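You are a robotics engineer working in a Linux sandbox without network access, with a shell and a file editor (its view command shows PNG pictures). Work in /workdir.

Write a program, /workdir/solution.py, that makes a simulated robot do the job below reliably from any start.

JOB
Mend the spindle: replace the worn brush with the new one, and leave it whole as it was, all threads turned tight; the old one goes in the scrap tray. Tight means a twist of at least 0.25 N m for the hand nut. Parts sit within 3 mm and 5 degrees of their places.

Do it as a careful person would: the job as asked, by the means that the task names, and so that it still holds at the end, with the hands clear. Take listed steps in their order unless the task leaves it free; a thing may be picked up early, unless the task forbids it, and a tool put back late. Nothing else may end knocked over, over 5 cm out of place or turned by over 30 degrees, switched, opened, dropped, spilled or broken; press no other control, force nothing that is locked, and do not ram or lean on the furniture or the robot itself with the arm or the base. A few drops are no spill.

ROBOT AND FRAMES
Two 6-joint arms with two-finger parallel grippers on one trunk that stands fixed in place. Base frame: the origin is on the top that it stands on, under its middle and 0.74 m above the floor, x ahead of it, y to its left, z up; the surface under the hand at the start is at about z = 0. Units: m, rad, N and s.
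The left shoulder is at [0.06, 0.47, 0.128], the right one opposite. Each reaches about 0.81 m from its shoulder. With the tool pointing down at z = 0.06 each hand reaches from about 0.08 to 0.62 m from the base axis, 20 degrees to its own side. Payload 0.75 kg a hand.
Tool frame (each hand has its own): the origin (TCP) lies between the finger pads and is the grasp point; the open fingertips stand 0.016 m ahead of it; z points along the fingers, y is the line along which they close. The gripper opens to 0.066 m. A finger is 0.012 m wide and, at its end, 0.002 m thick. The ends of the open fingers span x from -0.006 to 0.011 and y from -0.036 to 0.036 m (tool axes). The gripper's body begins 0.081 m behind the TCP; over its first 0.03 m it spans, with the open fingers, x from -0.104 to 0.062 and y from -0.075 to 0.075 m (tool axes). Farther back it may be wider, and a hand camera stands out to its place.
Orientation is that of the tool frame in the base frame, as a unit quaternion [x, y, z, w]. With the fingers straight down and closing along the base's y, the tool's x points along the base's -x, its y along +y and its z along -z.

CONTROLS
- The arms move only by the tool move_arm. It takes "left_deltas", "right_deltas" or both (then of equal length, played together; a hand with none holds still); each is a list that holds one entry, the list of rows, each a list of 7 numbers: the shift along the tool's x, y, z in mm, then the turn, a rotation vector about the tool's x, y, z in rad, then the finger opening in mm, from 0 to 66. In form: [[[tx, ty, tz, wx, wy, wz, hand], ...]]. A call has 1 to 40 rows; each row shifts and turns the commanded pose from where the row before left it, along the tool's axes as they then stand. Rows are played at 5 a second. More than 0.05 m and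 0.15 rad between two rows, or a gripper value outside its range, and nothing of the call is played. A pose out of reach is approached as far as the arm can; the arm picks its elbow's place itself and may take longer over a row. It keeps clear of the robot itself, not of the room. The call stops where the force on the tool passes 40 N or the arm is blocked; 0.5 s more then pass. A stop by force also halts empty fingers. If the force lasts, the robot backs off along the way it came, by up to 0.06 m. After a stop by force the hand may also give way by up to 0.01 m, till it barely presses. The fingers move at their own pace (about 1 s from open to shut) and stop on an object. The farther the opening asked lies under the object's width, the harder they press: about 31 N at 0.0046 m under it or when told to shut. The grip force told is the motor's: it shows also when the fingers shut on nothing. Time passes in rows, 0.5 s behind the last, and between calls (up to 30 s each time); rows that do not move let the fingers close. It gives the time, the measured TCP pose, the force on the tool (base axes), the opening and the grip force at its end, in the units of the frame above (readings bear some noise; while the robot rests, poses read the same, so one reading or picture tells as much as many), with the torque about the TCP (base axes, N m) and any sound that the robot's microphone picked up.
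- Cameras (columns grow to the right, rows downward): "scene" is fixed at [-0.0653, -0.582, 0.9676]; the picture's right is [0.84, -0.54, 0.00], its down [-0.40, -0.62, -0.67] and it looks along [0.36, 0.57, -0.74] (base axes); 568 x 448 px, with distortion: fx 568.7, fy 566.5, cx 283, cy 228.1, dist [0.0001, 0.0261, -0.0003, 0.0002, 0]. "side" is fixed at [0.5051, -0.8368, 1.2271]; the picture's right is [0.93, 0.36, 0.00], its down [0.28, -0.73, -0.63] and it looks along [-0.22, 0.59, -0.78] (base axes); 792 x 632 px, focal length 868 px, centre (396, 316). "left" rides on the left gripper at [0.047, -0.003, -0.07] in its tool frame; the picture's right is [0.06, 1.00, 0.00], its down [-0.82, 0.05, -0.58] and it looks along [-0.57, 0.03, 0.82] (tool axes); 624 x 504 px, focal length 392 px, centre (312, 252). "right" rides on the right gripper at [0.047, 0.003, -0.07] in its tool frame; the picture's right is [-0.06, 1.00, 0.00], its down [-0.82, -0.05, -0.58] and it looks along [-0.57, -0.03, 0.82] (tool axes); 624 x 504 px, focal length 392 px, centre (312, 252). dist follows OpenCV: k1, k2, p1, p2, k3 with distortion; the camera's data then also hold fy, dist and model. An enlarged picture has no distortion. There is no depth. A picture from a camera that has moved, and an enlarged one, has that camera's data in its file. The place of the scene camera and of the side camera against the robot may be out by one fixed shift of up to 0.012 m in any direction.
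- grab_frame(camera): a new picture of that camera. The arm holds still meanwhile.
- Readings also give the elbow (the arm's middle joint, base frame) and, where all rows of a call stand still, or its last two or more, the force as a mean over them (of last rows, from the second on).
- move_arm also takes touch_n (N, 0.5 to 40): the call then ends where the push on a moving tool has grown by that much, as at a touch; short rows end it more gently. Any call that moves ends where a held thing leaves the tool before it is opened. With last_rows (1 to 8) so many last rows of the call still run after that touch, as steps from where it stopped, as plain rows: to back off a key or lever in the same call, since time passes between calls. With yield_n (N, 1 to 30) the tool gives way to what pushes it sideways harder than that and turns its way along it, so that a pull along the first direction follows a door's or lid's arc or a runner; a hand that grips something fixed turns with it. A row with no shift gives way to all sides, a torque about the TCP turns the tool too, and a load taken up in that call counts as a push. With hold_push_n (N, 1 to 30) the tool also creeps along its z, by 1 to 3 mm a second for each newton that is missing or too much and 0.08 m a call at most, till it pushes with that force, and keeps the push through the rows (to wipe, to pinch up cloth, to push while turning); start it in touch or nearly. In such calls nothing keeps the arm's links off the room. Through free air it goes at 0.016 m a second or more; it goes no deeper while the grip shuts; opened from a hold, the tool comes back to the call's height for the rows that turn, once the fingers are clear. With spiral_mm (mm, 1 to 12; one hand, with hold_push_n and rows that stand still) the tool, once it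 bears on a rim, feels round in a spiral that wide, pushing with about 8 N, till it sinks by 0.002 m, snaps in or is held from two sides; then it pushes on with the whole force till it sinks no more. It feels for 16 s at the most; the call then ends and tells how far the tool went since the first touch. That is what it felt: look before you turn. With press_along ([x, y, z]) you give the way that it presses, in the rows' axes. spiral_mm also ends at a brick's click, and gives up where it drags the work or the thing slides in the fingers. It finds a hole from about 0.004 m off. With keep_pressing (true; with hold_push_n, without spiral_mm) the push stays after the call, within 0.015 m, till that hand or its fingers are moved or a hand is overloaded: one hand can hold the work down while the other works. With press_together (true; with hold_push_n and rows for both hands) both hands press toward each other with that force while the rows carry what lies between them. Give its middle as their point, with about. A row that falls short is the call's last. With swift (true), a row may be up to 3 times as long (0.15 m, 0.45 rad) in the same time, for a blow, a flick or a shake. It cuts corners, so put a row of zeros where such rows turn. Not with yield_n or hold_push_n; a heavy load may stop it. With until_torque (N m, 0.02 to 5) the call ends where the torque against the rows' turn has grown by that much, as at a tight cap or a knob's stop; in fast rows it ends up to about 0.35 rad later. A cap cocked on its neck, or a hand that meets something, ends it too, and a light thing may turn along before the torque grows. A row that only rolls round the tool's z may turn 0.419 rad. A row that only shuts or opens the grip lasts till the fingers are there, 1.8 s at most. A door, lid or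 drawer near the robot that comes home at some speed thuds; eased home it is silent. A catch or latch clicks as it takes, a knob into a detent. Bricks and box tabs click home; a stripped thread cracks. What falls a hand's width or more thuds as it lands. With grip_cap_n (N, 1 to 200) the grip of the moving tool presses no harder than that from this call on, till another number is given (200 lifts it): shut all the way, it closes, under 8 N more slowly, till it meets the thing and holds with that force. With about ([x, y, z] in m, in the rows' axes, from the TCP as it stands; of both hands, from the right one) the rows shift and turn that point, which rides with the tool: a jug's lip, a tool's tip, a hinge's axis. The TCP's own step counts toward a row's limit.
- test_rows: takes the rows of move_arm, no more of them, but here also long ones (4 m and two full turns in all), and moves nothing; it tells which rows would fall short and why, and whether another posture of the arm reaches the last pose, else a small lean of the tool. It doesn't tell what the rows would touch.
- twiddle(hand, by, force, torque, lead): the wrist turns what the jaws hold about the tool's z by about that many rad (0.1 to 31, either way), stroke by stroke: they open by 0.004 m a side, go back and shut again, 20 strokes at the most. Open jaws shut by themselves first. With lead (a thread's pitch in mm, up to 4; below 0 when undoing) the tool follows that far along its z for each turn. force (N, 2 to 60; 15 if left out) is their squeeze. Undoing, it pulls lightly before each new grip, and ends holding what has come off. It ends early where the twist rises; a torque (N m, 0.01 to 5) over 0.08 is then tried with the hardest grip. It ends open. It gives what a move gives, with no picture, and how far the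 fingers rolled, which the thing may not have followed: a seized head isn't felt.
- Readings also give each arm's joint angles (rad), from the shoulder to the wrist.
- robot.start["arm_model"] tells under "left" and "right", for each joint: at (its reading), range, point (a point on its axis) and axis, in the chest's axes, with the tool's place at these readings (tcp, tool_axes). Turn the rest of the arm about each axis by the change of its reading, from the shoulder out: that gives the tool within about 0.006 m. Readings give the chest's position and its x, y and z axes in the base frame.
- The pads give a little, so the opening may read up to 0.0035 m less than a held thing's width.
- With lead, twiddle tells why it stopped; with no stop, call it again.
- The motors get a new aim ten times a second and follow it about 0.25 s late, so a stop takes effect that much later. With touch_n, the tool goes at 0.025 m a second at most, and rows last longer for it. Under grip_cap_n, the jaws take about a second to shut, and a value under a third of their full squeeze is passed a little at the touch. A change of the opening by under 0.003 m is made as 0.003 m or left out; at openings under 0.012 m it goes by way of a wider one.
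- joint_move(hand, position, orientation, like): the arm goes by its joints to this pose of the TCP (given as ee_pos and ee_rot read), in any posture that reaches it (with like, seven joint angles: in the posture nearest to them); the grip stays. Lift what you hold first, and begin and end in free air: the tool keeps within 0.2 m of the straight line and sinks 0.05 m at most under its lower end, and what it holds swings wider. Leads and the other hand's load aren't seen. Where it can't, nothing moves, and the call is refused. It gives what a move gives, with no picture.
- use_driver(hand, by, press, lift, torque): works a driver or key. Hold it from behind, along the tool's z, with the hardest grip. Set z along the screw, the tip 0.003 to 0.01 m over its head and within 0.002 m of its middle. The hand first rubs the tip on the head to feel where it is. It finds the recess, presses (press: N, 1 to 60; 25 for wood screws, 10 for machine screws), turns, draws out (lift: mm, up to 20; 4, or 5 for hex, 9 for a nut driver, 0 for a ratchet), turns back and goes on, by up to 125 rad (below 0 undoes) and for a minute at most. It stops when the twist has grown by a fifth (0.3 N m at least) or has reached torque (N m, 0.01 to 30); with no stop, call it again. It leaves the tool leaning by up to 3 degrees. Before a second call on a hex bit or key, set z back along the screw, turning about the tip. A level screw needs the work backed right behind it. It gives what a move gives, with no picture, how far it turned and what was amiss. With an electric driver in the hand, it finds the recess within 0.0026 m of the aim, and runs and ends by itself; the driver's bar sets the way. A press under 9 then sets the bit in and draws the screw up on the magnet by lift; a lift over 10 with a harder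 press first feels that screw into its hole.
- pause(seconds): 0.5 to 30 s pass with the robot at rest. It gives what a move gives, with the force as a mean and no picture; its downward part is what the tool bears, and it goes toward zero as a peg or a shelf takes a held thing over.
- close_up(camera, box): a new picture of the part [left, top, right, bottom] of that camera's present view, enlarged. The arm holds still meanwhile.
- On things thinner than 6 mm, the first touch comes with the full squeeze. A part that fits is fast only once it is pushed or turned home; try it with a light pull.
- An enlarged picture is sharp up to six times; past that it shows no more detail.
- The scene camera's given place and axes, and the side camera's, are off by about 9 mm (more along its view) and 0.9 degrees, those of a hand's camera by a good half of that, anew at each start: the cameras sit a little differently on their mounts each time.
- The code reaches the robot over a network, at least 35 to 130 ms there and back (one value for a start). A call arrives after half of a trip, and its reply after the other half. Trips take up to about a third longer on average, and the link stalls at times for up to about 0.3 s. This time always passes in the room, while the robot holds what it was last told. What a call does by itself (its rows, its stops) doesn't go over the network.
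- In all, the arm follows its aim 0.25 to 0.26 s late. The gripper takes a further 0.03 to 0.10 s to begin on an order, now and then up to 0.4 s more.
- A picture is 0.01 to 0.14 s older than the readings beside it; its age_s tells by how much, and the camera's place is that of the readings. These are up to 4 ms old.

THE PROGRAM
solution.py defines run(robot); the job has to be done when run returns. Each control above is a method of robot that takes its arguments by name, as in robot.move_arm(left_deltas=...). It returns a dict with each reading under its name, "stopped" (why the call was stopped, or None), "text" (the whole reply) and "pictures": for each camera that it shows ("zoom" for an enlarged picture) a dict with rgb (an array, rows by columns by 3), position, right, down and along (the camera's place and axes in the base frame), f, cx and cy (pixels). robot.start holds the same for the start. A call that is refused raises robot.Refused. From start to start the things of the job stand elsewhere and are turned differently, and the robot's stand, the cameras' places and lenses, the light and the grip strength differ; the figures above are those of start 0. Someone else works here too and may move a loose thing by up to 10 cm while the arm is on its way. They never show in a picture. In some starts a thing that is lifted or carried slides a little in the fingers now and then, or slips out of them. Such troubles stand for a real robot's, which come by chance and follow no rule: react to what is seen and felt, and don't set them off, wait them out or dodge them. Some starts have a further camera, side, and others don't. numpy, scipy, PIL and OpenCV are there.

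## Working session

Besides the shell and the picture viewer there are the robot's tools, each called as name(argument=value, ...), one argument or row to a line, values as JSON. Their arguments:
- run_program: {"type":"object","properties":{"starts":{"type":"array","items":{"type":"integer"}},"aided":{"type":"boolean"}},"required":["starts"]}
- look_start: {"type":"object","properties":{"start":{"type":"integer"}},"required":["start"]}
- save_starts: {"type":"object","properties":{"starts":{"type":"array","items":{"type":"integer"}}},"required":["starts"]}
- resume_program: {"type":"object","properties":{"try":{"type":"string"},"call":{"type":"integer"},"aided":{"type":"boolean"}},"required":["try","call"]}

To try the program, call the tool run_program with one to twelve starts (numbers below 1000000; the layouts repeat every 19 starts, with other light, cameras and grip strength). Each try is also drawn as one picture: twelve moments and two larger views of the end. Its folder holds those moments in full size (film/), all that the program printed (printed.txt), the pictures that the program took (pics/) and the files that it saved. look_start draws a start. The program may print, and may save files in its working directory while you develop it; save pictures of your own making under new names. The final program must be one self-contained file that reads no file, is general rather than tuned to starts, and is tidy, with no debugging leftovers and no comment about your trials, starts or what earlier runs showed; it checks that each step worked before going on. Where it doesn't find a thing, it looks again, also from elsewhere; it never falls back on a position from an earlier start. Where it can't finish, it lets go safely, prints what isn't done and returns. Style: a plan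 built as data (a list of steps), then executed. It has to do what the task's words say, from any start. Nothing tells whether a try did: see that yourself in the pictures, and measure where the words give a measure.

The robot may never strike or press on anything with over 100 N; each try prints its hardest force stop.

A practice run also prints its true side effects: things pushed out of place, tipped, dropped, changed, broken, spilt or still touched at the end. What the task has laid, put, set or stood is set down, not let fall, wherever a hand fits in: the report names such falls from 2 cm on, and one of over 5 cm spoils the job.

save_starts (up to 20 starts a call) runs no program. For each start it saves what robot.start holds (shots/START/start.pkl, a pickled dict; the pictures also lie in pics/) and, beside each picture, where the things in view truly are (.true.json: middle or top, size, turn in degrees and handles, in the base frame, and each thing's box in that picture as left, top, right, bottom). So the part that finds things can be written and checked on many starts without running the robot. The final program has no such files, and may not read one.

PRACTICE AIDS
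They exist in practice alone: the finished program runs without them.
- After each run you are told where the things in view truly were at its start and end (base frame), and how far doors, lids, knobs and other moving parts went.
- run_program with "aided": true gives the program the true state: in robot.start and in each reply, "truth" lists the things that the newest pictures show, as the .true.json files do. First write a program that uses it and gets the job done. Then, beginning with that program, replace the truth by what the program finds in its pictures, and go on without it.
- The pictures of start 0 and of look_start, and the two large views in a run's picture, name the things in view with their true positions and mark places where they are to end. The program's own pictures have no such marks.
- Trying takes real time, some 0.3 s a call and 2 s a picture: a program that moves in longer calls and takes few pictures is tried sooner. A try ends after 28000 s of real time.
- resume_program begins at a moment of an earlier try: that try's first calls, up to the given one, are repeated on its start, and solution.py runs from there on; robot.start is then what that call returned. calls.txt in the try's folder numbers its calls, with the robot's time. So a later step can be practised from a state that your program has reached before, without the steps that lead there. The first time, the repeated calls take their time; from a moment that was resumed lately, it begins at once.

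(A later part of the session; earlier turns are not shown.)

```bash
cd /workdir && cat src/d_arm.py
```

```text
# ---------------------------------------------------------------- the arms

OPEN = 66.0
DOWNWARD = np.diag([-1.0, 1.0, -1.0])


class Trouble(Exception):
    """A step did not work."""


def aim(yaw, tilt):
    """Tool axes that point down, tilted by tilt toward the heading yaw."""
    return turn(UP * yaw) @ turn([0, -tilt, 0]) @ DOWNWARD


class Chain:
    """The six joints of an arm, as its model tells them."""

    def __init__(self, model, chest):
        self.live = [k for k, axis in enumerate(model["axis"]) if any(axis)]
        self.at, self.limits, points, axes = (np.array(model[key], float)[self.live]
                                              for key in ("at", "range", "point", "axis"))
        self.points, self.axes = points + chest, unit(axes)
        self.end = Pose(chest + model["tcp"], turn(rotvec(np.transpose(model["tool_axes"]))))

    def frames(self, joints):
        """The tool's pose, and each joint's point and axis."""
        pose, points, axes = Pose(), [], []
        for point, axis, R in zip(self.points, self.axes, turn(self.axes * (joints - self.at)[:, None])):
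            points.append(pose(point))
            axes.append(pose.R @ axis)
            pose = pose @ Pose(point - R @ point, R)
        return pose @ self.end, np.array(points), np.array(axes)


def leverage(tool, points, axes):
    """How a tool shifts and turns (its own axes) with each of the arm's errors: six joint offsets,
    two leans of its foot and three sags (degrees), a shift of the tool (mm) and a turn of
    its camera (degrees)."""
    points, axes = np.r_[points, points[[0, 0]]], np.r_[axes, np.eye(3)[:2]]
    moved = np.cross(axes, tool.p - points)
    J = np.c_[moved @ tool.R, axes @ tool.R].T * np.radians(1)
    bent = [1, 2, 4]
    return np.c_[J, J[:, bent] * -moved[bent, 2] / 0.3, np.diag([MM] * 3 + [np.radians(1)] * 3)]


def corrected(read, levers, errors):
    twist = levers[:, :len(errors)] @ errors
    return read @ Pose(twist[:3], turn(twist[3:]))


ERROR_SPREAD = [0.5, 0.5, 0.5, 2.5, 2.5, 3, 0.6, 0.6, 0.3, 0.3, 0.3, 1, 1, 2, 0.7, 0.7, 0.7]


# The joints are soft. Each sags (rad for a metre of lever) and, when it moves, trails its aim
# by its friction (rad, and rad for a metre of lever).
SAG = np.array([0, 0.04, 0.018, 0.012, 0.012, 0])
FRICTION = np.array([[0.001, 0.0015, 0.007, 0.0015, 0.003, 0.0005], [0, 0.022, 0, 0, 0, 0]])


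def dragged(drag, step):
    """Which way friction holds each joint back (-1 to 1) after it has moved by step."""
    return drag + (np.sign(step) - drag) * (1 - np.exp(-np.abs(step) / 0.004))


class Sighting:
    """An upright thing as a hand saw it, kept so that it can be placed anew with better errors."""

    def __init__(self, arm, fit, height):
        self.read, self.levers, self.joints, self.height = arm.read_tool, arm.levers, arm.joints, height
        self.seen = corrected(self.read, self.levers, arm.errors).inv @ fit.pose
        away = np.linalg.norm(fit.pose(UP * height) - arm.camera.p)
        self.spread = np.r_[np.hypot(fit.spread[:3], 0.3 + 4 * away), np.hypot(fit.spread[[4, 3]], 0.2)]

    def pose(self, errors):
        return corrected(self.read, self.levers, errors) @ self.seen

    def place(self, errors):
        return self.pose(errors)(UP * self.height) - UP * self.height

    def misfit(self, errors, place):
        pose = self.pose(errors)
        shift = pose(UP * self.height) - UP * self.height - place
        return np.r_[shift / MM, np.degrees(pose.axis[:2])] / self.spread


class Arm:
    """One arm with its camera. It learns its own errors from what it sees, and its poses
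    are corrected for them."""

    def __init__(self, robot, side):
        self.robot, self.side, self.fingers = robot, side, OPEN
        self.chain = Chain(robot.start["arm_model"][side], np.array(robot.start["chest position"]))
        self.shoulder = self.chain.points[1]
        self.errors, self.drag, self.spindle = np.zeros(len(ERROR_SPREAD)), np.zeros(6), None
        self.spindle_sightings, self.table_sightings = [], []
        self.read(robot.start)
        self.lens = robot.start["pictures"][side]
        self.told_mount = self.read_tool.inv @ View(self.lens).pose
        self.mount, self.mount_share = fit_mount([(self.lens, self.opening)], self.told_mount)

    def read(self, reply):
        def get(name):
            return reply[f"{self.side}_{name}"]
        self.read_tool = Pose(get("ee_pos"), Rotation.from_quat(get("ee_rot")).as_matrix())
        self.force = np.array(reply.get(f"{self.side}_mean force", get("ft_force")))
        self.torque, self.opening = np.array(get("wrist_torque")), get("opening")
        self.joints = np.array(get("joint angles"))[self.chain.live]
        self.levers, self.reply = leverage(*self.chain.frames(self.joints)), reply
        return reply

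    @property
    def tool(self):
        return corrected(self.read_tool, self.levers, self.errors[:-3])

    @property
    def camera(self):
        return corrected(self.read_tool, self.levers, self.errors) @ self.mount

    def learn(self):
        """Fit the arm's errors and the spindle's place to all that this hand has seen upright."""
        def residuals(x):
            place = self.spindle + np.r_[x[-2:], 0] * MM
            return np.concatenate([s.misfit(x[:-2], place) for s in self.spindle_sightings]
                                  + [s.misfit(x[:-2], 0)[2:] for s in self.table_sightings])

        x, _ = solve(residuals, np.r_[self.errors, 0, 0], ERROR_SPREAD + [100, 100], 4.0, 3)
        self.errors, self.spindle = x[:-2], self.spindle + np.r_[x[-2:], 0] * MM

    def shaft(self):
        """The spindle's place, as seen from the postures most like the present one."""
        weights = [(0.02 + np.sum((s.joints - self.joints) ** 2 * [1, 1, 1, 1, 1, 0.1])) ** -2
                   / np.sum(s.spread[:2] ** 2) for s in self.spindle_sightings]
        return np.average([s.place(self.errors) for s in self.spindle_sightings], 0, weights)

    def bearing(self, point):
        return np.arctan2(point[1] - self.shoulder[1], point[0] - self.shoulder[0])

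    def distance(self, point):
        return np.linalg.norm(flat(point - self.shoulder))

    def point(self, bearing, distance, height):
        return flat(self.shoulder) + distance * heading(bearing) + UP * height

    def look(self, point=None, radius=0.0):
        """A picture from the hand camera, enlarged about point if one is given."""
        size, f = np.array(self.lens["rgb"].shape[1::-1]), self.lens["f"]
        local = UP if point is None else self.camera.inv(point)
        half = size / size[1] * max(f * radius / abs(local[2]), size[1] / 12)
        if point is None or half[1] > 0.45 * size[1]:
            picture = self.robot.grab_frame(camera=self.side)["pictures"][self.side]
        else:
            centre = np.array([self.lens["cx"], self.lens["cy"]]) + f * local[:2] / abs(local[2])
            centre = np.clip(centre, half, size - half)
            box = [int(v) for v in np.round(np.r_[centre - half, centre + half])]
            picture = self.robot.close_up(camera=self.side, box=box)["pictures"]["zoom"]
        view = View(picture)
        self.read_tool = view.pose @ self.told_mount.inv
        view.pose = self.camera
        mask_fingers(view, view.pose @ self.mount.inv, self.opening)
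        return view

    def path(self, start, goal, stride):
        """Poses from start to goal that swing round the shoulder, as the arm does."""
        sweep = self.bearing(goal.p) - self.bearing(start.p)

        def about(angle):
            return Pose(self.shoulder, turn(UP * angle)) @ Pose(-self.shoulder)

        near = about(-sweep) @ goal
        twist = rotvec(start.R.T @ near.R)
        length = np.hypot(np.linalg.norm(near.p - start.p),
                          sweep * max(self.distance(start.p), self.distance(goal.p)))
        count = int(max(1, np.ceil(length / stride), np.ceil((np.linalg.norm(twist) + abs(sweep)) / 0.12)))
        return [about(u * sweep) @ Pose(start.p + u * (near.p - start.p), start.R @ turn(u * twist))
                for u in np.arange(1, count + 1) / count]

    def reach(self, goal, joints, anchor):
        """The joints near these that bring the tool to goal."""
        weight = np.array([1, 1, 1, 0.2, 0.2, 0.2])
        low, high = self.chain.limits.T + [[0, 0, 0.25, 0, 0, 0], [0] * 6]
        for _ in range(15):
            read, points, axes = self.chain.frames(joints)
            tool = corrected(anchor @ read, leverage(read, points, axes), self.errors[:-3])
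            miss = weight * np.r_[goal.p - tool.p, rotvec(goal.R @ tool.R.T)]
            J = weight[:, None] * np.c_[np.cross(axes, tool.p - points), axes].T
            step = np.linalg.solve(J.T @ J + 1e-6 * np.eye(6), J.T @ miss)
            if np.abs(step).max() < 2e-4:
                break
            joints = np.clip(joints + step / max(1, 4 * np.abs(step).max()), low, high)
        if np.linalg.norm(miss) > 8 * MM:
            raise Trouble(f"the {self.side} hand can't reach {np.round(goal.p, 2)}")
        return joints

    def trace(self, goals, stride):
        """The joints along the way through these goals."""
        poses, postures = [self.tool], [self.joints]
        anchor = self.read_tool @ self.chain.frames(self.joints)[0].inv
        for goal in goals:
            poses += self.path(poses[-1], goal, stride)
        for pose in poses[1:]:
            postures.append(self.reach(pose, postures[-1], anchor))
        return np.array(postures)

    def softness(self, joints):
        """Each joint's sag and friction in this posture."""
        tool, points, axes = self.chain.frames(joints)
        lever = -np.cross(axes, tool.p - points)[:, 2]
        return SAG * lever, FRICTION[0] + FRICTION[1] * np.abs(lever)

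    def rows(self, postures):
        """Rows that lead the joints through these postures, allowing for sag and friction.
        Gives the rows and the drag at their end."""
        drag, aims, rows = self.drag, [], []
        for step, joints in zip(np.diff(postures, axis=0, prepend=postures[:1]), postures):
            drag = dragged(drag, step)
            sag, friction = self.softness(joints)
            aims.append(self.chain.frames(joints - sag + drag * friction)[0])
        for step in (a.inv @ b for a, b in zip(aims, aims[1:])):
            parts = int(1 + max(np.linalg.norm(step.p) / 0.048, np.linalg.norm(rotvec(step.R)) / 0.145))
            rows += [[*(step.p / MM / parts), *(rotvec(step.R) / parts), self.fingers]] * parts
        return rows, drag

    def still(self, count):
        return [[0, 0, 0, 0, 0, 0, self.fingers]] * count

    def play(self, rows, **options):
        """Play the rows; gives the reason if the call was stopped."""
        for first in range(0, len(rows), 40):
            chunk, before = [[float(v) for v in row] for row in rows[first:first + 40]], self.joints
            reply = self.read(self.robot.move_arm(**{f"{self.side}_deltas": [chunk]}, **options))
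            self.drag = dragged(self.drag, self.joints - before)
            if reply["stopped"]:
                return reply["stopped"]
        return None

    def move(self, *goals, stride=0.03, **options):
        postures = self.trace(goals, stride)
        rows, drag = self.rows(postures)
        stopped = self.play(rows + self.still(1), **options)
        if not stopped:
            stuck = np.exp(-np.abs(np.diff(postures, axis=0)).sum(0) / 0.01)
            self.drag = np.clip(drag + stuck * (postures[-1] - self.joints) / self.softness(self.joints)[1], -1, 1)
        return stopped

    def miss(self, goal):
        """How far (m) the tool is from goal, with its lean counted in and its heading left out."""
        tool = self.tool
        return np.linalg.norm(np.r_[goal.p - tool.p, 0.05 * rotvec(goal.R @ tool.R.T)[:2]])

    def settle(self, goal, within=1.0 * MM, tries=4):
        """Correct for the joints' sag and friction till the tool is at goal."""
        for _ in range(tries):
            if self.miss(goal) < within:
                break
            self.move(goal)

    def downward(self):
        """The way straight down, in the axes of the rows."""
        start, end = (self.chain.frames(joints)[0] for joints in self.trace([self.tool.shifted(-0.02 * UP)], 0.04))
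        return [float(v) for v in unit(start.inv(end.p))]

    def press(self, force, rows, **options):
        """Through the rows, creep straight down till the tool pushes with this force."""
        return self.play(rows, hold_push_n=force, press_along=self.downward(), **options)

    def roll_rows(self, angle, step=0.41, rise=0.0):
        """Rows that turn a downward tool by angle about the vertical, and raise it."""
        count = int(np.ceil(abs(angle) / step))
        return [[0, 0, -rise / MM / count, 0, 0, -angle / count, self.fingers]] * count

    @property
    def roll(self):
        """How far the wrist has turned a downward tool about the vertical."""
        return self.joints[5] * np.sign(self.chain.axes[5] @ -self.chain.end.axis)

    def grip(self, opening, **options):
        self.fingers = float(opening)
        return self.play(self.still(1), **options)
```

```bash
cd /workdir && sed -n 1,420p src/e_job.py
```

```text
# ---------------------------------------------------------------- the job

NUT, WORN, NEW = "hand nut", "worn brush", "new brush"
UPPER = ["spacer", "felt disc", "cotton mop", "clamp flange", NUT]
SLANT = np.radians(52)      # the lean of a hand that grips far below the shaft's tip
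TIP = 180 * MM              # the height of the shaft's tip
CARRY = 232 * MM            # a hand at this height carries any part over it
PITCH = 1.75 * MM
THREAD = 6.1 * PITCH        # how far the nut travels on its thread
STROKE = 7 * np.pi / 4      # seven flats of the nut
ROLL = 2.8                  # how far the wrist may turn either way
TIGHT = 0.55                # N m as read: well over what is asked, whatever the wrist's friction

# For each part: the height on it that the fingertips reach down to, and its width there.
HOLDS = {name: (tips * MM, width * MM) for name, tips, width in [
    (NUT, 4, 38), ("clamp flange", 6, 31.4), ("cotton mop", 19.5, 36.2), ("felt disc", 19.5, 36.2),
    ("spacer", 2.5, 38.4), (WORN, 19.5, 36.2), (NEW, 19.5, 36.2)]}


def height_of(name):
    return max(s.high for s in SHAPES[name])


def radius_of(name):
    return max(s.radius for s in SHAPES[name])


def tilt_for(name):
    """Upright, the hand's body would meet the shaft's tip before the fingers reach the low parts."""
    return SLANT if name in (WORN, NEW) else np.radians(42) if name == "spacer" else 0.0


def yaw_of(pose):
    return np.arctan2(pose.R[1, 0], pose.R[0, 0])


def upright(place, yaw=0.0):
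    return Pose(place, turn(UP * yaw))


def grip_pose(name, place, yaw, tilt):
    """The tool's pose for gripping a part whose underside is at place."""
    R = aim(yaw, tilt)
    ahead = 4 * MM if tilt else 0.0 if name == NUT else -2 * MM
    return Pose(place + UP * (HOLDS[name][0] - (R @ TIP_NEAR)[2]) - ahead * heading(yaw), R)


def across_flats(nut_yaw, yaw):
    """The heading nearest to yaw at which the fingers close on two flats of the nut."""
    return yaw + (nut_yaw - yaw) % (np.pi / 4) - np.pi / 8


def fit_nut(view, pose, others=()):
    """The nut near pose, whichever way it is turned."""
    fits = [track([view], SHAPES[NUT], pose @ upright((0, 0, 0), yaw), 3, 1, others)
            for yaw in np.radians([0, 15, 30])]
    return max(fits, key=lambda fit: fit.count)


class Job:
    def __init__(self, robot):
        self.robot = robot
        self.arms = [Arm(robot, "left"), Arm(robot, "right")]
        self.stack = [WORN, *UPPER]     # the parts on the spindle, from the bottom
        self.loose = {}                 # the places of the parts that lie on the table
        self.bare, self.white = np.zeros((2, *BENCH.shape[:2]), bool)
        self.near = self.far = self.tray = None
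        self.hand = self.part = self.held = self.tilt = self.yaw = None
        self.slanted = {}               # each arm's heading for slanted work at the spindle
        self.nut_yaw = self.nut_rise = 0.0

    # ---- moving about

    def other(self, arm):
        return self.arms[arm is self.arms[0]]

    def arm_for(self, name):
        return self.far if name in (WORN, NEW) else self.near

    def go(self, arm, *goals, **options):
        """A move through free air."""
        stopped = arm.move(*goals, **options)
        self.check_hold(arm)
        if stopped:
            raise Trouble(f"the {arm.side} hand was stopped: {stopped}")

    def travel(self, arm, goal):
        """Up to carrying height, round on the inner side, and to goal."""
        tool = arm.tool
        if np.linalg.norm(flat(goal.p - tool.p)) < 0.02 and tool.p[2] > goal.p[2]:
            return self.go(arm, goal)
        inner = min(arm.distance(tool.p), arm.distance(goal.p), 0.45)
        start, end = arm.bearing(tool.p), arm.bearing(goal.p)
        top = CARRY + 0.015
        way = [Pose(flat(tool.p) + UP * max(CARRY, tool.p[2]), tool.R)]
        if abs(end - start) > 0.2:
            way += [Pose(arm.point(start, inner, max(top, min(tool.p[2], goal.p[2]))), tool.R),
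                    Pose(arm.point(end, inner, max(top, goal.p[2])), goal.R)]
        way += [Pose(flat(goal.p) + UP * max(CARRY, goal.p[2]), goal.R), goal]
        self.go(arm, *way)

    def overlook(self, arm, bearing, tilt=0.0):
        """A wide view from the drawn-in hand."""
        self.travel(arm, Pose(arm.point(bearing, 0.2, 0.33), aim(bearing, tilt)))
        return arm.look()

    def stand_back(self, arm):
        if arm.distance(arm.tool.p) > 0.25:
            bearing = arm.bearing(arm.tool.p)
            self.travel(arm, Pose(arm.point(bearing, 0.2, 0.33), aim(bearing, 0)))

    def approach(self, arm, place, tilt):
        """The heading for a hand that comes down on a part at place. A slanted hand comes a little
        from the side, so that its wrist stays bent, and where nothing is in its way."""
        bearing = arm.bearing(place)
        if not tilt:
            return bearing
        at_spindle = np.linalg.norm(flat(place - arm.spindle)) < 0.03
        if at_spindle and arm in self.slanted:
            return self.slanted[arm]
        things = [(np.zeros(3), 0.06), (arm.spindle, 0.055)]
        if not at_spindle:
            things += [(spot, radius_of(name) - 0.03) for name, spot in self.loose.items()]
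            things += [(self.tray, 0.05)] if self.tray is not None else []

        def cost(yaw):
            way = [Pose(flat(place) + UP * height, aim(yaw, tilt)) for height in (CARRY, place[2] + 0.03)]
            try:
                joints = arm.trace(way, 0.05)[-5:]
            except Trouble:
                return np.inf
            body = flat(place) - np.outer([0.1, 0.15, 0.2], heading(yaw))
            crowding = sum(max(0, radius + 0.09 - np.linalg.norm(body - centre, axis=1).min())
                           for centre, radius in things if np.linalg.norm(flat(centre - place)) > 0.04)
            strain = np.r_[0.35 - np.abs(joints[:, 4]), joints[:, 2] - 2.65, 0.55 - joints[:, 2]]
            return abs(yaw - bearing - 0.05) + 10 * max(0, strain.max()) + 20 * crowding

        yaw = min(bearing + np.arange(-8, 9) * 0.15, key=cost)
        if at_spindle:
            self.slanted[arm] = yaw
        return yaw

    def face(self, arm, place, height, tilt, back=None):
        """Put the hand where its camera has a good view of a thing at place. Gives its heading."""
        yaw = self.approach(arm, place, tilt if tilt > 0.5 else 0.0)
        back = (0.1 if tilt else 0.02) if back is None else back
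        self.travel(arm, Pose(flat(place) - back * heading(yaw) + UP * height, aim(yaw, tilt)))
        return yaw

    # ---- finding things

    def wide_views(self, arm):
        """Views of the table in front of the robot, each from somewhere else."""
        middle = arm.bearing(np.array([0.3, 0.0, 0.0]))
        for offset, tilt in [(0, 0), (0.45, -0.2), (-0.45, -0.2), (0, -0.55), (0.9, -0.2), (-0.9, -0.2)]:
            bearing = middle - np.sign(middle) * offset
            yield self.overlook(arm, bearing, tilt)

    def survey(self):
        """Find the spindle, and let both arms learn their errors on it."""
        solids = stack_shape(self.stack)
        for views in zip(*(self.wide_views(arm) for arm in self.arms)):
            for arm, view in zip(self.arms, views):
                found = candidates(view, solids)
                if arm.spindle is None and found and found[0][0] > 0.6:
                    arm.spindle = found[0][1]
            known = [arm.spindle for arm in self.arms if arm.spindle is not None]
            if known:
                break
        else:
            raise Trouble("the spindle was not found")
        self.near, self.far = sorted(self.arms, key=lambda arm: arm.distance(known[0]))
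        for arm in self.arms:
            arm.spindle = known[0] if arm.spindle is None else arm.spindle
        self.study(self.far, [(0.25, 0.3, 0.3), (0.13, 0.2, SLANT), (0.11, 0.12, SLANT), (0.07, 0.215, SLANT)])
        self.find_new_brush()
        self.look_for_tray(self.far)
        self.stand_back(self.far)
        self.study(self.near, [(0.06, 0.29, 0), (0.1, 0.2, tilt_for("spacer")), (0.11, 0.14, tilt_for("spacer"))])
        self.map_table(self.near, np.sign(self.near.shoulder[1]) * np.array([-0.4, 0.1, 0.6, 1.1]))

    def map_table(self, arm, bearings):
        """Note where the table is bare, and where something white, like the leaflet, stands."""
        for bearing in bearings:
            tone, shown = bench_tones(self.overlook(arm, bearing, -0.2))
            self.bare |= shown & is_bare(tone)
            self.white |= shown & is_white(tone)

    def study(self, arm, stations):
        for back, height, tilt in stations:
            self.face(arm, arm.spindle + UP * SEAT["spacer" if arm is self.near else WORN], height, tilt, back)
            self.see_spindle(arm)
        if len(arm.spindle_sightings) < 2:
            raise Trouble(f"the {arm.side} hand can't make out the spindle")

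    def see_spindle(self, arm, names=None):
        """Look at the spindle from where the hand is. Gives the view, and the fit or None."""
        names = self.stack if names is None else names
        reach = (0.05, 0.02, 0.01, 0.005)[min(3, len(arm.spindle_sightings))]
        middle = SEAT[names[-1]] if names else 40 * MM
        guess = upright(arm.spindle, self.nut_yaw)
        view = arm.look(guess(UP * middle), 0.07 + reach)
        fit = locate(view, stack_shape(names), guess, reach)
        if not fit.good() or fit.pose.axis[2] < 0.98 or np.linalg.norm(fit.pose.p - guess.p) > reach + 0.015:
            return view, None
        arm.spindle_sightings.append(Sighting(arm, fit, middle))
        arm.learn()
        return view, fit

    def is_seated(self, name):
        """Whether this part sits in its place on the spindle, on top of those before it."""
        arm, tilt = self.arm_for(name), tilt_for(name)
        below = [n for n in self.stack if n != name]
        self.stand_back(self.other(arm))
        self.yaw = self.face(arm, arm.spindle, SEAT[name] + 0.075 if tilt else CARRY, tilt)
        view, fit = self.see_spindle(arm, below + [name])
        base = fit.pose if fit else Pose(arm.shaft())
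        seat, others = base.raised(SEAT[name]), [(stack_shape(below), base)]
        part = fit_nut(view, seat, others) if name == NUT else track([view], SHAPES[name], seat, 3, 1, others, 1.5)
        return part.good(0.55) and np.linalg.norm(part.pose.p - arm.shaft() - UP * SEAT[name]) < 4 * MM

    def is_scrapped(self, place):
        """Whether the worn brush lies in the tray, near place."""
        arm = self.far
        self.view_tray(arm, place)
        view = arm.look(place, 0.12)
        fit = locate(view, SHAPES[WORN], Pose(place), 0.04, floor=YELLOW)
        return (self.tray is not None and fit.good()
                and np.linalg.norm(fit.pose.p - self.tray - UP * TRAY_FLOOR) < 0.04)

    def see_loose(self, arm, name, place, reach):
        """Look for a part on the table within reach of place. Gives its pose or None."""
        view = arm.look(place + UP * height_of(name) / 2, radius_of(name) + 0.01 + reach)
        fit = locate(view, SHAPES[name], Pose(flat(place)), reach, floor=TABLE)
        if name == NUT and fit.good(0.3):
            fit = fit_nut(view, fit.pose)
        if not fit.good(0.6) or fit.pose.axis[2] < 0.98 or abs(fit.pose.p[2]) > 0.03:
            return None
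        sighting = Sighting(arm, fit, height_of(name))
        arm.table_sightings.append(sighting)
        arm.learn()
        self.loose[name] = flat(sighting.place(arm.errors))
        return upright(sighting.place(arm.errors), yaw_of(fit.pose))

    def search(self, name, arm, views):
        """Check the places where the part seems to lie, in one view after another."""
        for view in views:
            for score, place in candidates(view, SHAPES[name])[:1]:
                if score > 0.5 and 0.15 < arm.distance(place) < 0.68:
                    self.face(arm, place, CARRY, 0.0, min(0.12, arm.distance(place) - 0.15))
                    if self.see_loose(arm, name, place, 0.04):
                        return True
        return False

    def find_new_brush(self):
        if not self.search(NEW, self.far, self.wide_views(self.far)):
            raise Trouble("the new brush was not found")

    def view_tray(self, arm, place):
        """Measure where the tray stands, from above place."""
        bearing, distance = arm.bearing(place), arm.distance(place)
        back = min(0.1, distance - 0.2)
        self.travel(arm, Pose(arm.point(bearing, distance - back, 0.26), aim(bearing, 3 * back - 0.55)))
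        middle, share = find_tray([arm.look()])
        self.tray = middle if share > 0.35 else None

    def look_for_tray(self, arm):
        for view in self.wide_views(arm):
            place, share = find_tray([view])
            if share > 0.25:
                self.view_tray(arm, place)
                if self.tray is not None:
                    return
        raise Trouble("the scrap tray was not found")

    def find_again(self, name):
        """Look for a part that has got away: on the spindle, then on the table."""
        arm = self.arm_for(name)
        if self.is_seated(name):
            self.stack.append(name)
        elif not self.search(name, arm, self.wide_views(arm)):
            raise Trouble(f"the {name} was not found")

    def free_spot(self, arm, name):
        """A place on the bare table, out of the way, where the hand can lay this part down."""
        offsets = BENCH - flat(arm.shoulder)
        distance, bearing = np.linalg.norm(offsets, axis=-1), np.arctan2(offsets[..., 1], offsets[..., 0])
        room = np.min([clearance(~self.bare) - radius_of(name) - 0.05, clearance(self.white & ~self.bare) - 0.14,
                       np.linalg.norm(BENCH - arm.spindle, axis=-1) - 0.21,
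                       distance - (0.32 if self.tilt else 0.24), 0.45 - distance], 0)
        for other, place in self.loose.items():
            if other != name:
                apart = max(radius_of(name) + radius_of(other) + 0.035, 0.1, 0.15 if self.tilt else 0)
                room = np.minimum(room, np.linalg.norm(BENCH - place, axis=-1) - apart)
        cost = np.abs(bearing - arm.bearing(arm.spindle)) + 4 * distance - 100 * np.minimum(room, 0)
        best = np.unravel_index(cost.argmin(), cost.shape)
        if room[best] < -0.03:
            raise Trouble(f"there is no room on the table for the {name}")
        return BENCH[best]

    # ---- holding things

    def check_hold(self, arm):
        if arm is self.hand and arm.opening < HOLDS[self.part][1] - 6 * MM:
            self.hand = None
            raise Trouble(f"the {self.part} slipped out of the fingers")

    def grasp(self, arm, name, pose, tilt):
        """Close the fingers on the part that stands at pose."""
        if name == NUT:
            self.yaw = across_flats(yaw_of(pose), self.yaw)
        goal = grip_pose(name, pose.p, self.yaw, tilt)
        arm.fingers = OPEN
        self.go(arm, goal.shifted(0.025 * UP - 0.04 * np.sin(tilt) * heading(self.yaw)), goal.shifted(0.025 * UP))
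        self.go(arm, goal.shifted(0.01 * UP))
        self.go(arm, goal.shifted(0.002 * UP))
        arm.settle(goal, 1.5 * MM, 2)
        self.close_on(arm, name, pose, tilt)

    def close_on(self, arm, name, pose, tilt):
        arm.grip(0)
        if abs(arm.opening - HOLDS[name][1]) > 4 * MM:
            arm.grip(OPEN)
            raise Trouble(f"the fingers did not close on the {name}")
        self.hand, self.part, self.tilt = arm, name, tilt
        self.held = arm.tool.inv @ pose
        self.held.p[1] -= self.held(UP * HOLDS[name][0])[1]

    def see_held(self):
        """Measure how the part sits in the fingers."""
        arm, name = self.hand, self.part
        guess = arm.tool @ self.held
        view = arm.look(guess(UP * height_of(name)), radius_of(name) + 0.01)
        fit = locate(view, SHAPES[name], guess, 4 * MM)
        if fit.good(0.55) and np.linalg.norm(fit.pose.p - guess.p) < 0.02:
            self.held = arm.tool.inv @ fit.pose

    def carrying(self, place):
        """The tool's pose that has the held part upright with its underside at place."""
        R = aim(self.yaw, self.tilt)
        R = swing(R @ self.held.axis, UP) @ R
        return Pose(place - R @ self.held.p, R)

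    @property
    def underside(self):
        return (self.hand.tool @ self.held).p

    def carry(self, place, above):
        """Carry the held part to this height above place."""
        self.yaw = self.approach(self.hand, place, self.tilt)
        self.travel(self.hand, self.carrying(place + above * UP))

    def let_go(self):
        arm, self.hand = self.hand, None
        arm.grip(OPEN)
        self.go(arm, arm.tool.shifted(0.025 * UP))

    def lower_onto(self, place, slack):
        """Set the held part down at place, by feel."""
        arm = self.hand
        self.go(arm, self.carrying(place + 0.015 * UP))
        self.bear_down(4, place[2])
        return abs(self.underside[2] - place[2]) < slack

    def bear_down(self, force, height):
        """Let the held part sink, down to about this height, till something bears it."""
        arm = self.hand
        for _ in range(12):
            before = self.underside[2]
            arm.press(force, arm.still(int(np.clip((before - height) / (2.5 * MM), 5, 20))))
            self.check_hold(arm)
            if before - self.underside[2] < 1.5 * MM or self.underside[2] < height - 0.015:
                return

    # ---- taking parts

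    def take_from_spindle(self, name):
        arm = self.arm_for(name)
        if name == NUT:
            self.unscrew(arm)
        elif self.is_seated(name):
            self.grasp(arm, name, upright(arm.shaft() + UP * SEAT[name]), tilt_for(name))
        else:
            raise Trouble(f"the {name} can't be made out on the spindle")
        self.stack.remove(name)
        self.draw_off()
        self.see_held()

    def draw_off(self):
        """Lift the held part along the shaft till it is clear of the tip."""
        for _ in range(3):
            self.go(self.hand, self.carrying(flat(self.hand.shaft()) + UP * (TIP + 0.016)), stride=0.012)
            if self.underside[2] > TIP + 0.008:
                return
        raise Trouble(f"the {self.part} does not come off the shaft")

    def take_from_table(self, name):
        arm, tilt = self.arm_for(name), tilt_for(name)
        self.stand_back(self.other(arm))
        place = self.loose.pop(name)
        self.yaw = self.face(arm, place, 0.095 if tilt else 0.11, tilt)
        pose = self.see_loose(arm, name, place, 0.02)
        self.loose.pop(name, None)
        if pose is None:
            raise Trouble(f"the {name} is not where it lay")
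        self.grasp(arm, name, pose, tilt)
        self.go(arm, arm.tool.shifted(0.04 * UP))

    # ---- putting parts

    def lay_aside(self, name):
        arm = self.hand
        place = self.free_spot(arm, name)
        self.carry(place, 0.04)
        if not self.lower_onto(place, 0.015):
            raise Trouble(f"the {name} did not come to rest on the table")
        self.loose[name] = flat(self.underside)
        self.let_go()
```

```bash
cd /workdir && sed -n 421,900p src/e_job.py; cat dev/e7.py dev/mk.sh dev/lg.sh
```

```text
    def scrap(self, name):
        arm = self.hand
        if self.tray is None:
            self.lay_aside(name)
            self.look_for_tray(arm)
            self.take_from_table(name)
        place = self.tray + UP * TRAY_FLOOR
        self.carry(place, 0.06)
        if not self.lower_onto(place, 0.012):
            self.tray = None
            raise Trouble(f"the {name} did not come to rest in the tray")
        self.let_go()
        if not self.is_scrapped(place):
            raise Trouble(f"the {name} is not seen in the tray")

    def slide_on(self, name):
        self.carry(self.hand.spindle, TIP + 0.025)
        self.thread_onto_shaft(SEAT[name])
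        self.let_go()
        if not self.is_seated(name):
            raise Trouble(f"the {name} is not seen in its place")
        self.stack.append(name)

    def thread_onto_shaft(self, seat):
        """Bring the held part's hole over the shaft's tip and let it sink to the height seat.
        Where its rim catches, on the tip or on the step under the thread, feel round."""
        arm = self.hand
        self.see_held()
        for height in (0.014, 0.008):
            self.go(arm, self.carrying(flat(arm.shaft()) + UP * (TIP + height)))
        arm.settle(self.carrying(flat(arm.shaft()) + UP * (TIP + 0.003)), 1.0 * MM, 2)
        for _ in range(3):
            self.bear_down(5, seat)
            if self.underside[2] < seat + 2 * MM:
                return
            arm.press(8, arm.still(3), spiral_mm=3)
            self.check_hold(arm)
        raise Trouble(f"the {self.part} did not slide home")

    # ---- the nut

    def grasp_nut(self, arm, roll):
        """Grip the nut on its thread, with the wrist turned to about this roll."""
        self.stand_back(self.other(arm))
        self.face(arm, arm.spindle, CARRY, 0.0)
        for share in (0.5, 1):
            self.yaw = arm.bearing(arm.spindle) + share * roll
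            self.go(arm, Pose(arm.spindle + UP * CARRY, aim(self.yaw, 0)))
            view, fit = self.see_spindle(arm)
        nut = fit_nut(view, (fit.pose if fit else Pose(arm.shaft())).raised(SEAT[NUT] + self.nut_rise))
        if not nut.good():
            raise Trouble("the hand nut can't be made out on the spindle")
        self.nut_yaw = yaw_of(nut.pose)
        self.grasp(arm, NUT, upright(arm.shaft() + UP * (SEAT[NUT] + self.nut_rise), self.nut_yaw), 0.0)

    def turn_nut(self, arm, angle, step=0.41, push=None, **options):
        """Turn the held nut, following its thread. Gives the reason if the turn was stopped."""
        before = arm.roll
        rows = arm.roll_rows(angle, step, PITCH * angle / (2 * np.pi))
        stopped = arm.press(push, rows, **options) if push else arm.play(rows, **options)
        self.nut_rise = np.clip(self.nut_rise + PITCH * (arm.roll - before) / (2 * np.pi), 0, THREAD)
        self.nut_yaw += arm.roll - before
        self.yaw = arm.bearing(arm.spindle) + arm.roll
        return stopped

    def regrip(self, arm, roll):
        """Let go of the nut, turn back by whole flats to near this roll, and grip it again."""
        angle = np.trunc((roll - arm.roll) / (np.pi / 4)) * np.pi / 4
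        pose = arm.tool
        arm.grip(52)
        arm.play(arm.roll_rows(angle))
        place = arm.shaft() + UP * (SEAT[NUT] + self.nut_rise)
        self.yaw = yaw_of(Pose(R=pose.R @ DOWNWARD)) + angle
        arm.settle(grip_pose(NUT, place, self.yaw, 0.0), 1.2 * MM, 2)
        self.close_on(arm, NUT, upright(place, self.nut_yaw), 0.0)

    def comes_away(self, arm):
        """Pull lightly on the held nut; it stays where it was if the thread holds it."""
        start = arm.tool.p[2]
        for pulls in (1, 2):
            arm.play([[0, 0, -5, 0, 0, 0, 0]] * 2)
            if arm.tool.p[2] - start < (2.5 * MM, 9 * MM)[pulls - 1]:
                arm.play([[0, 0, 4.5 * pulls, 0, 0, 0, 0]] * 2)
                return False
        return True

    def unscrew(self, arm):
        self.grasp_nut(arm, -ROLL + 0.2)
        for _ in range(14):
            self.turn_nut(arm, ROLL - arm.roll)
            if self.nut_rise > 0.75 * THREAD and self.comes_away(arm):
                return
            self.regrip(arm, -ROLL)
        raise Trouble("the hand nut does not come off")

    def start_on_thread(self, name):
        arm = self.hand
        self.carry(arm.spindle, TIP + 0.025)
        self.yaw += ROLL
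        self.go(arm, self.carrying(arm.spindle + UP * (TIP + 0.025)))
        self.thread_onto_shaft(SEAT[NUT] + THREAD)
        self.nut_rise = THREAD
        self.turn_nut(arm, -ROLL - arm.roll, push=4, until_torque=0.3)
        if self.comes_away(arm):
            raise Trouble("the thread did not catch")
        self.stack.append(name)

    def tighten(self):
        arm = self.near
        if self.hand is None:
            self.grasp_nut(arm, ROLL - 0.2)
        for _ in range(14):
            if arm.roll < 0.6 - ROLL:
                self.regrip(arm, ROLL)
            near_seat = self.nut_rise < 1.5 * PITCH
            if self.turn_nut(arm, -ROLL - arm.roll, 0.15 if near_seat else 0.41, until_torque=0.2):
                while arm.roll > -ROLL:
                    arm.play(arm.roll_rows(-0.04) + arm.still(2))
                    if arm.torque[2] > TIGHT:
                        self.nut_rise = 0.0
                        self.let_go()
                        return
        raise Trouble("the hand nut does not get tight")

    # ---- whole steps

    def bring(self, name, put):
        """Take the part from wherever it is, and put it where it has to go."""
        if self.hand is None:
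            if name not in self.stack and name not in self.loose:
                self.find_again(name)
                if name in self.stack and put is Job.slide_on:
                    return
            (self.take_from_spindle if name in self.stack else self.take_from_table)(name)
        put(self, name)

    def finish(self):
        seated = self.is_seated(NUT)
        for arm in self.arms:
            self.stand_back(arm)
        if not seated:
            raise Trouble("the hand nut is not seen in its place")

    def regain(self):
        """After a trouble: lift the hands clear, keeping what they carry."""
        if self.part in self.stack:
            self.hand = None
        for arm in self.arms:
            if arm is not self.hand and arm.fingers != OPEN:
                arm.grip(OPEN)
            if arm is self.hand and np.linalg.norm(flat(self.underside - arm.spindle)) < 0.01:
                self.draw_off()
            elif arm.tool.p[2] < CARRY - 0.01:
                self.go(arm, Pose(flat(arm.tool.p) + UP * CARRY, arm.tool.R))

    def give_up(self):
        """Set down what is held, and draw the hands back."""
        self.regain()
        if self.hand:
            self.lay_aside(self.part)
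        for arm in self.arms:
            self.stand_back(arm)


PLAN = [
    ("find the things", Job.survey),
    *[(f"take off the {name}", Job.bring, name, Job.lay_aside) for name in reversed(UPPER)],
    ("put the worn brush in the scrap tray", Job.bring, WORN, Job.scrap),
    *[(f"put on the {name}", Job.bring, name, Job.slide_on) for name in [NEW, *UPPER[:-1]]],
    ("start the hand nut on its thread", Job.bring, NUT, Job.start_on_thread),
    ("turn the hand nut tight", Job.tighten),
    ("check the spindle and draw the hands back", Job.finish),
]
ATTEMPTS = 4


def attempt(job, what, step, *arguments):
    """Carry out one step, anew if it goes wrong. Tells whether it worked."""
    for count in range(ATTEMPTS):
        try:
            if count:
                job.regain()
            step(job, *arguments)
            return True
        except (Trouble, job.robot.Refused) as trouble:
            print(f"Trying to {what}: {trouble}.")
    return False


def run(robot):
    job = Job(robot)
    for done, step in enumerate(PLAN):
        if not attempt(job, *step):
            attempt(job, "let go safely", Job.give_up)
            print("Not done: " + "; ".join(what for what, *_ in PLAN[done:]) + ".")
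            return
    print("The spindle is mended.")
def state(job):
    d={k:v for k,v in vars(job).items() if k not in('robot','arms','near','far','hand','held','slanted')}
    d['slanted']={A.side:y for A,y in job.slanted.items()}
    d['held']=job.held and vars(job.held)
    for k in ('near','far','hand'): d[k]=getattr(job,k) and getattr(job,k).side
    d['arms']=[dict(side=A.side,errors=A.errors,spindle=A.spindle,fingers=A.fingers,drag=A.drag,**{k:[vars(s)|dict(read=vars(s.read),seen=vars(s.seen)) for s in getattr(A,k)] for k in('spindle_sightings','table_sightings')}) for A in job.arms]
    return pickle.dumps(d)
def restore(job,blob):
    d=pickle.loads(blob); by={A.side:A for A in job.arms}
    for a in d.pop('arms'):
        A=by[a['side']]
        for k in('spindle_sightings','table_sightings'):
            L=[]
            for s in a[k]:
                o=Sighting.__new__(Sighting); o.__dict__.update(s,read=Pose(**s['read']),seen=Pose(**s['seen'])); L.append(o)
            a[k]=L
        A.__dict__.update(a)
    for k in ('near','far','hand'): d[k]=d[k] and by[d[k]]
    d['slanted']={by[k]:y for k,y in d['slanted'].items()}
    d['held']=d['held'] and Pose(**d['held']); job.__dict__.update(d)
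class Counted:
    def __init__(s,r): s._r=r; s.start=r.start; s.Refused=r.Refused; s.n=0
    def __getattr__(s,k):
        f=getattr(s._r,k)
        def g(**kw):
            r=f(**kw); s.n+=1; return r
        return g
_attempt=attempt; _run=run; STATES={}
def attempt(job,what,step,*args):
    k=[w for w,*_ in ALL].index(what) if what in [w for w,*_ in ALL] else 'x'
    log(f'== {k} {what} (call {job.robot.n})'); STATES[k]=(job.robot.n,state(job))
    return _attempt(job,what,step,*args)
ALL=list(PLAN)
def print(*a):
    log('!!',*a,f'(call {JOB[0].robot.n})'); builtins.print(str(a[0])[:150],f'@{JOB[0].robot.n}')
_regain=Job.regain
def w_regain(self):
    STATES['r%d'%self.robot.n]=(self.robot.n,state(self)); _regain(self)
Job.regain=w_regain
_init=Job.__init__
def w_init(job,robot):
    if robot.start['clock']>1:
        src,first,*key=open('/workdir/tmp/resume.txt').read().split(); first=int(first); old=pickle.load(open(f'/workdir/runs/{src}/states.pkl','rb'))
        now=robot.start; robot.start=old['start']; _init(job,robot); n,blob=old[key[0] if key else first]; restore(job,blob); robot.n=n
        for A in job.arms: A.read(now)
        PLAN[:]=PLAN[first:]; JOB[0]=job
        if key: job.regain()
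    else: _init(job,robot)
    JOB[0]=job; STATES['start']=dict(robot.start)
Job.__init__=w_init
def run(robot):
    try: _run(Counted(robot))
    except Exception as e:
        log('== CRASH',traceback.format_exc()[-900:]); builtins.print('CRASH',repr(e))
    finally:
        for A in JOB[0].arms: log('errors',A.side,A.errors,A.spindle)
        dump(); pickle.dump(MOVES,open('moves.pkl','wb')); pickle.dump(STATES,open('states.pkl','wb'))
#!/bin/bash
cd /workdir; cat src/[a-y]_*.py dev/dev.py "$@" > solution.py; python3 -c "import ast;ast.parse(open('solution.py').read())"
#!/bin/bash
# lg.sh run from to [width]
sed -n "/$2/,/$3/p" /workdir/runs/$1/log.txt | grep -v '^ *$' | sed 's/ q=\[[^]]*\]//; s/  */ /g; s/\[ /[/g; s/ \]/]/g; s/ sp=.*//' | cut -c1-${4:-170}
```

```bash
cd /workdir && cat dev/dev.py dev/vr.py; ls runs; ls runs/017_start3; nproc; free -g
```

```text
import builtins, pickle, sys, os, traceback
np.set_printoptions(precision=2, suppress=True, linewidth=200)
_LOG=open('log.txt','w'); REC=[]; CLOCK=[0]; JOB=[None]; MOVES=[]; ARMS={}; TRUTH={}
def log(*a):
    builtins.print(*a,file=_LOG); _LOG.flush()
def tru(r,name):
    for t in r.get('truth',[]):
        if t['name']==name and 'centre' in t: return t
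def extra(r): return ' | '.join(l for l in r['text'].split('\n') if not l.startswith(('left','right','chest','clock')))
def show(A,tag=''):
    p=A.tool.p*1000
    J=JOB[0]
    if J and J.hand is A: p=J.underside*1000; tag+='*'
    if A.spindle_sightings and np.linalg.norm(flat(A.tool.p-A.spindle))<0.03: p=p-flat(A.shaft())*1000; tag+='@S'
    log(f"  {A.side[0].upper()} {tag:22s} t={A.reply['clock']:.0f} p={np.round(p,1)} F={np.round(A.force,0)} Tz={A.torque[2]:.2f} o={A.opening*1000:.1f} q={A.joints[3:]} {A.reply['stopped'] or ''}")
def rec(tag,view,things=()):
    REC.append(dict(tag=tag,rgb=cv2.imencode('.jpg',view.rgb,[1,96])[1].tobytes(),f=view.f,centre=view.centre,p=view.pose.p,R=view.pose.R,free=cv2.imencode('.png',view.free)[1].tobytes(),things=[([(s.radius/MM,s.low/MM,s.high/MM,s.colour,s.crisp,s.sides) for s in (shp(n))],p.p,p.R) for n,p in things]))
    return len(REC)-1
def shp(n): return SHAPES[n] if isinstance(n,str) else stack_shape(n) if (not n or isinstance(n[0],str)) else n
def dump():
    pickle.dump(REC,open('rec.pkl','wb'))
def caller(skip=('play','move','settle','grip','wrapped','locate','w_play','w_locate','w_track','w_move','go','press')):
    f=sys._getframe(2); via=[]
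    while f.f_code.co_name in skip or f.f_code.co_name.startswith('<'):
        if f.f_code.co_name in('settle','grip'): via.append(f.f_code.co_name)
        f=f.f_back
    return ' '.join([f.f_code.co_name]+via)
FULL=['worn brush','spacer','felt disc','cotton mop','clamp flange','hand nut']
_play=Arm.play
def w_play(self,rows,**o):
    ARMS[self.side]=self; r=_play(self,rows,**o); show(self,caller()); CLOCK[0]+=1
    if any(k in o for k in('spiral_mm','until_torque','hold_push_n')) or 'sound' in self.reply['text'] or 'heard' in self.reply['text']: log('      ',extra(self.reply)[:300])
    return r
Arm.play=w_play
_locate=locate; _track=track; _depth=[0]
def note(view,solids,fit,guess,others,tag):
    i=rec(tag+' %.2f'%fit.share,view,[(solids,fit.pose),*others])
    log(f"  #{i} {tag} share={fit.share:.2f} n={fit.count} p={np.round(fit.pose.p*1000,1)} d={np.round((fit.pose.p-guess.p)*1000,1)} lean={np.degrees(fit.pose.axis[:2])} sp={np.round(fit.spread[:5],1)}")
def w_locate(view,solids,guess,reach,others=(),floor=None):
    _depth[0]+=1
    try: fit=_locate(view,solids,guess,reach,others,floor)
    finally: _depth[0]-=1
    note(view,solids,fit,guess,others,caller()); return fit
def w_track(views,solids,pose,shift=10.0,lean=3.0,others=(),reach=2.5):
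    fit=_track(views,solids,pose,shift,lean,others,reach)
    if not _depth[0]: note(views[0],solids,fit,pose,others,caller())
    return fit
locate=w_locate; track=w_track

_move=Arm.move
def w_move(self,*goals,**o):
    P=self.trace(goals,o.get('stride',0.03)); s0=self.drag; s1=self.rows(P)[1]; n=CLOCK[0]
    r=_move(self,*goals,**o); MOVES.append(dict(side=self.side,P=P,s0=s0,s1=s1,q=self.joints,n=n,held=JOB[0].hand is self,stopped=r)); e=(self.tool.p-goals[-1].p)*1000
    _LOG.seek(_LOG.tell()-1); log(' miss',np.round(e,1),'%.1f'%np.degrees(np.linalg.norm(rotvec(self.tool.R.T@goals[-1].R)))); return r
Arm.move=w_move
exec(open('/workdir/dev/dbg.py').read())
# vr.py run size cols [index ranges or tag substrings]
vs=loadrec(sys.argv[1]); size=int(sys.argv[2]); cols=int(sys.argv[3]); sel=sys.argv[4:]
def want(i,v):
    for s in sel:
        if s[0].isdigit():
            a,_,b=s.partition('-')
            if int(a)<=i<=int(b or a): return True
        elif s in v.tag: return True
    return not sel
ims=[]
for i,v in enumerate(vs):
    if not want(i,v): continue
    im=overlay(v,[(shp(n),p) for n,p in v.things],size)
    cv2.putText(im,f'{i} {v.tag}',(3,14),0,0.5,(255,255,0),1,cv2.LINE_AA); ims.append(im)
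sheet(ims,cols=cols); print(len(ims),'of',len(vs))
002_start3
003_start3
004_start11
005_start11
006_start11
007_start11
007_start14
007_start17
007_start3
008_start0
008_start10
008_start15
008_start3
009_start0
009_start15
009_start3
010_start0
010_start15
010_start3
011_start0
011_start15
011_start3
012_start0
012_start10
012_start15
012_start3
013_start0
013_start15
014_start0
015_start0
016_start0
017_start10
017_start15
017_start3
017_start5
calls.txt
film
film.png
log.txt
moves.pkl
pics
printed.txt
rec.pkl
solution.py
states.pkl
2
               total        used        free      shared  buff/cache   available
Mem:               3           0           3           0           0           3
Swap:              0           0           0
```

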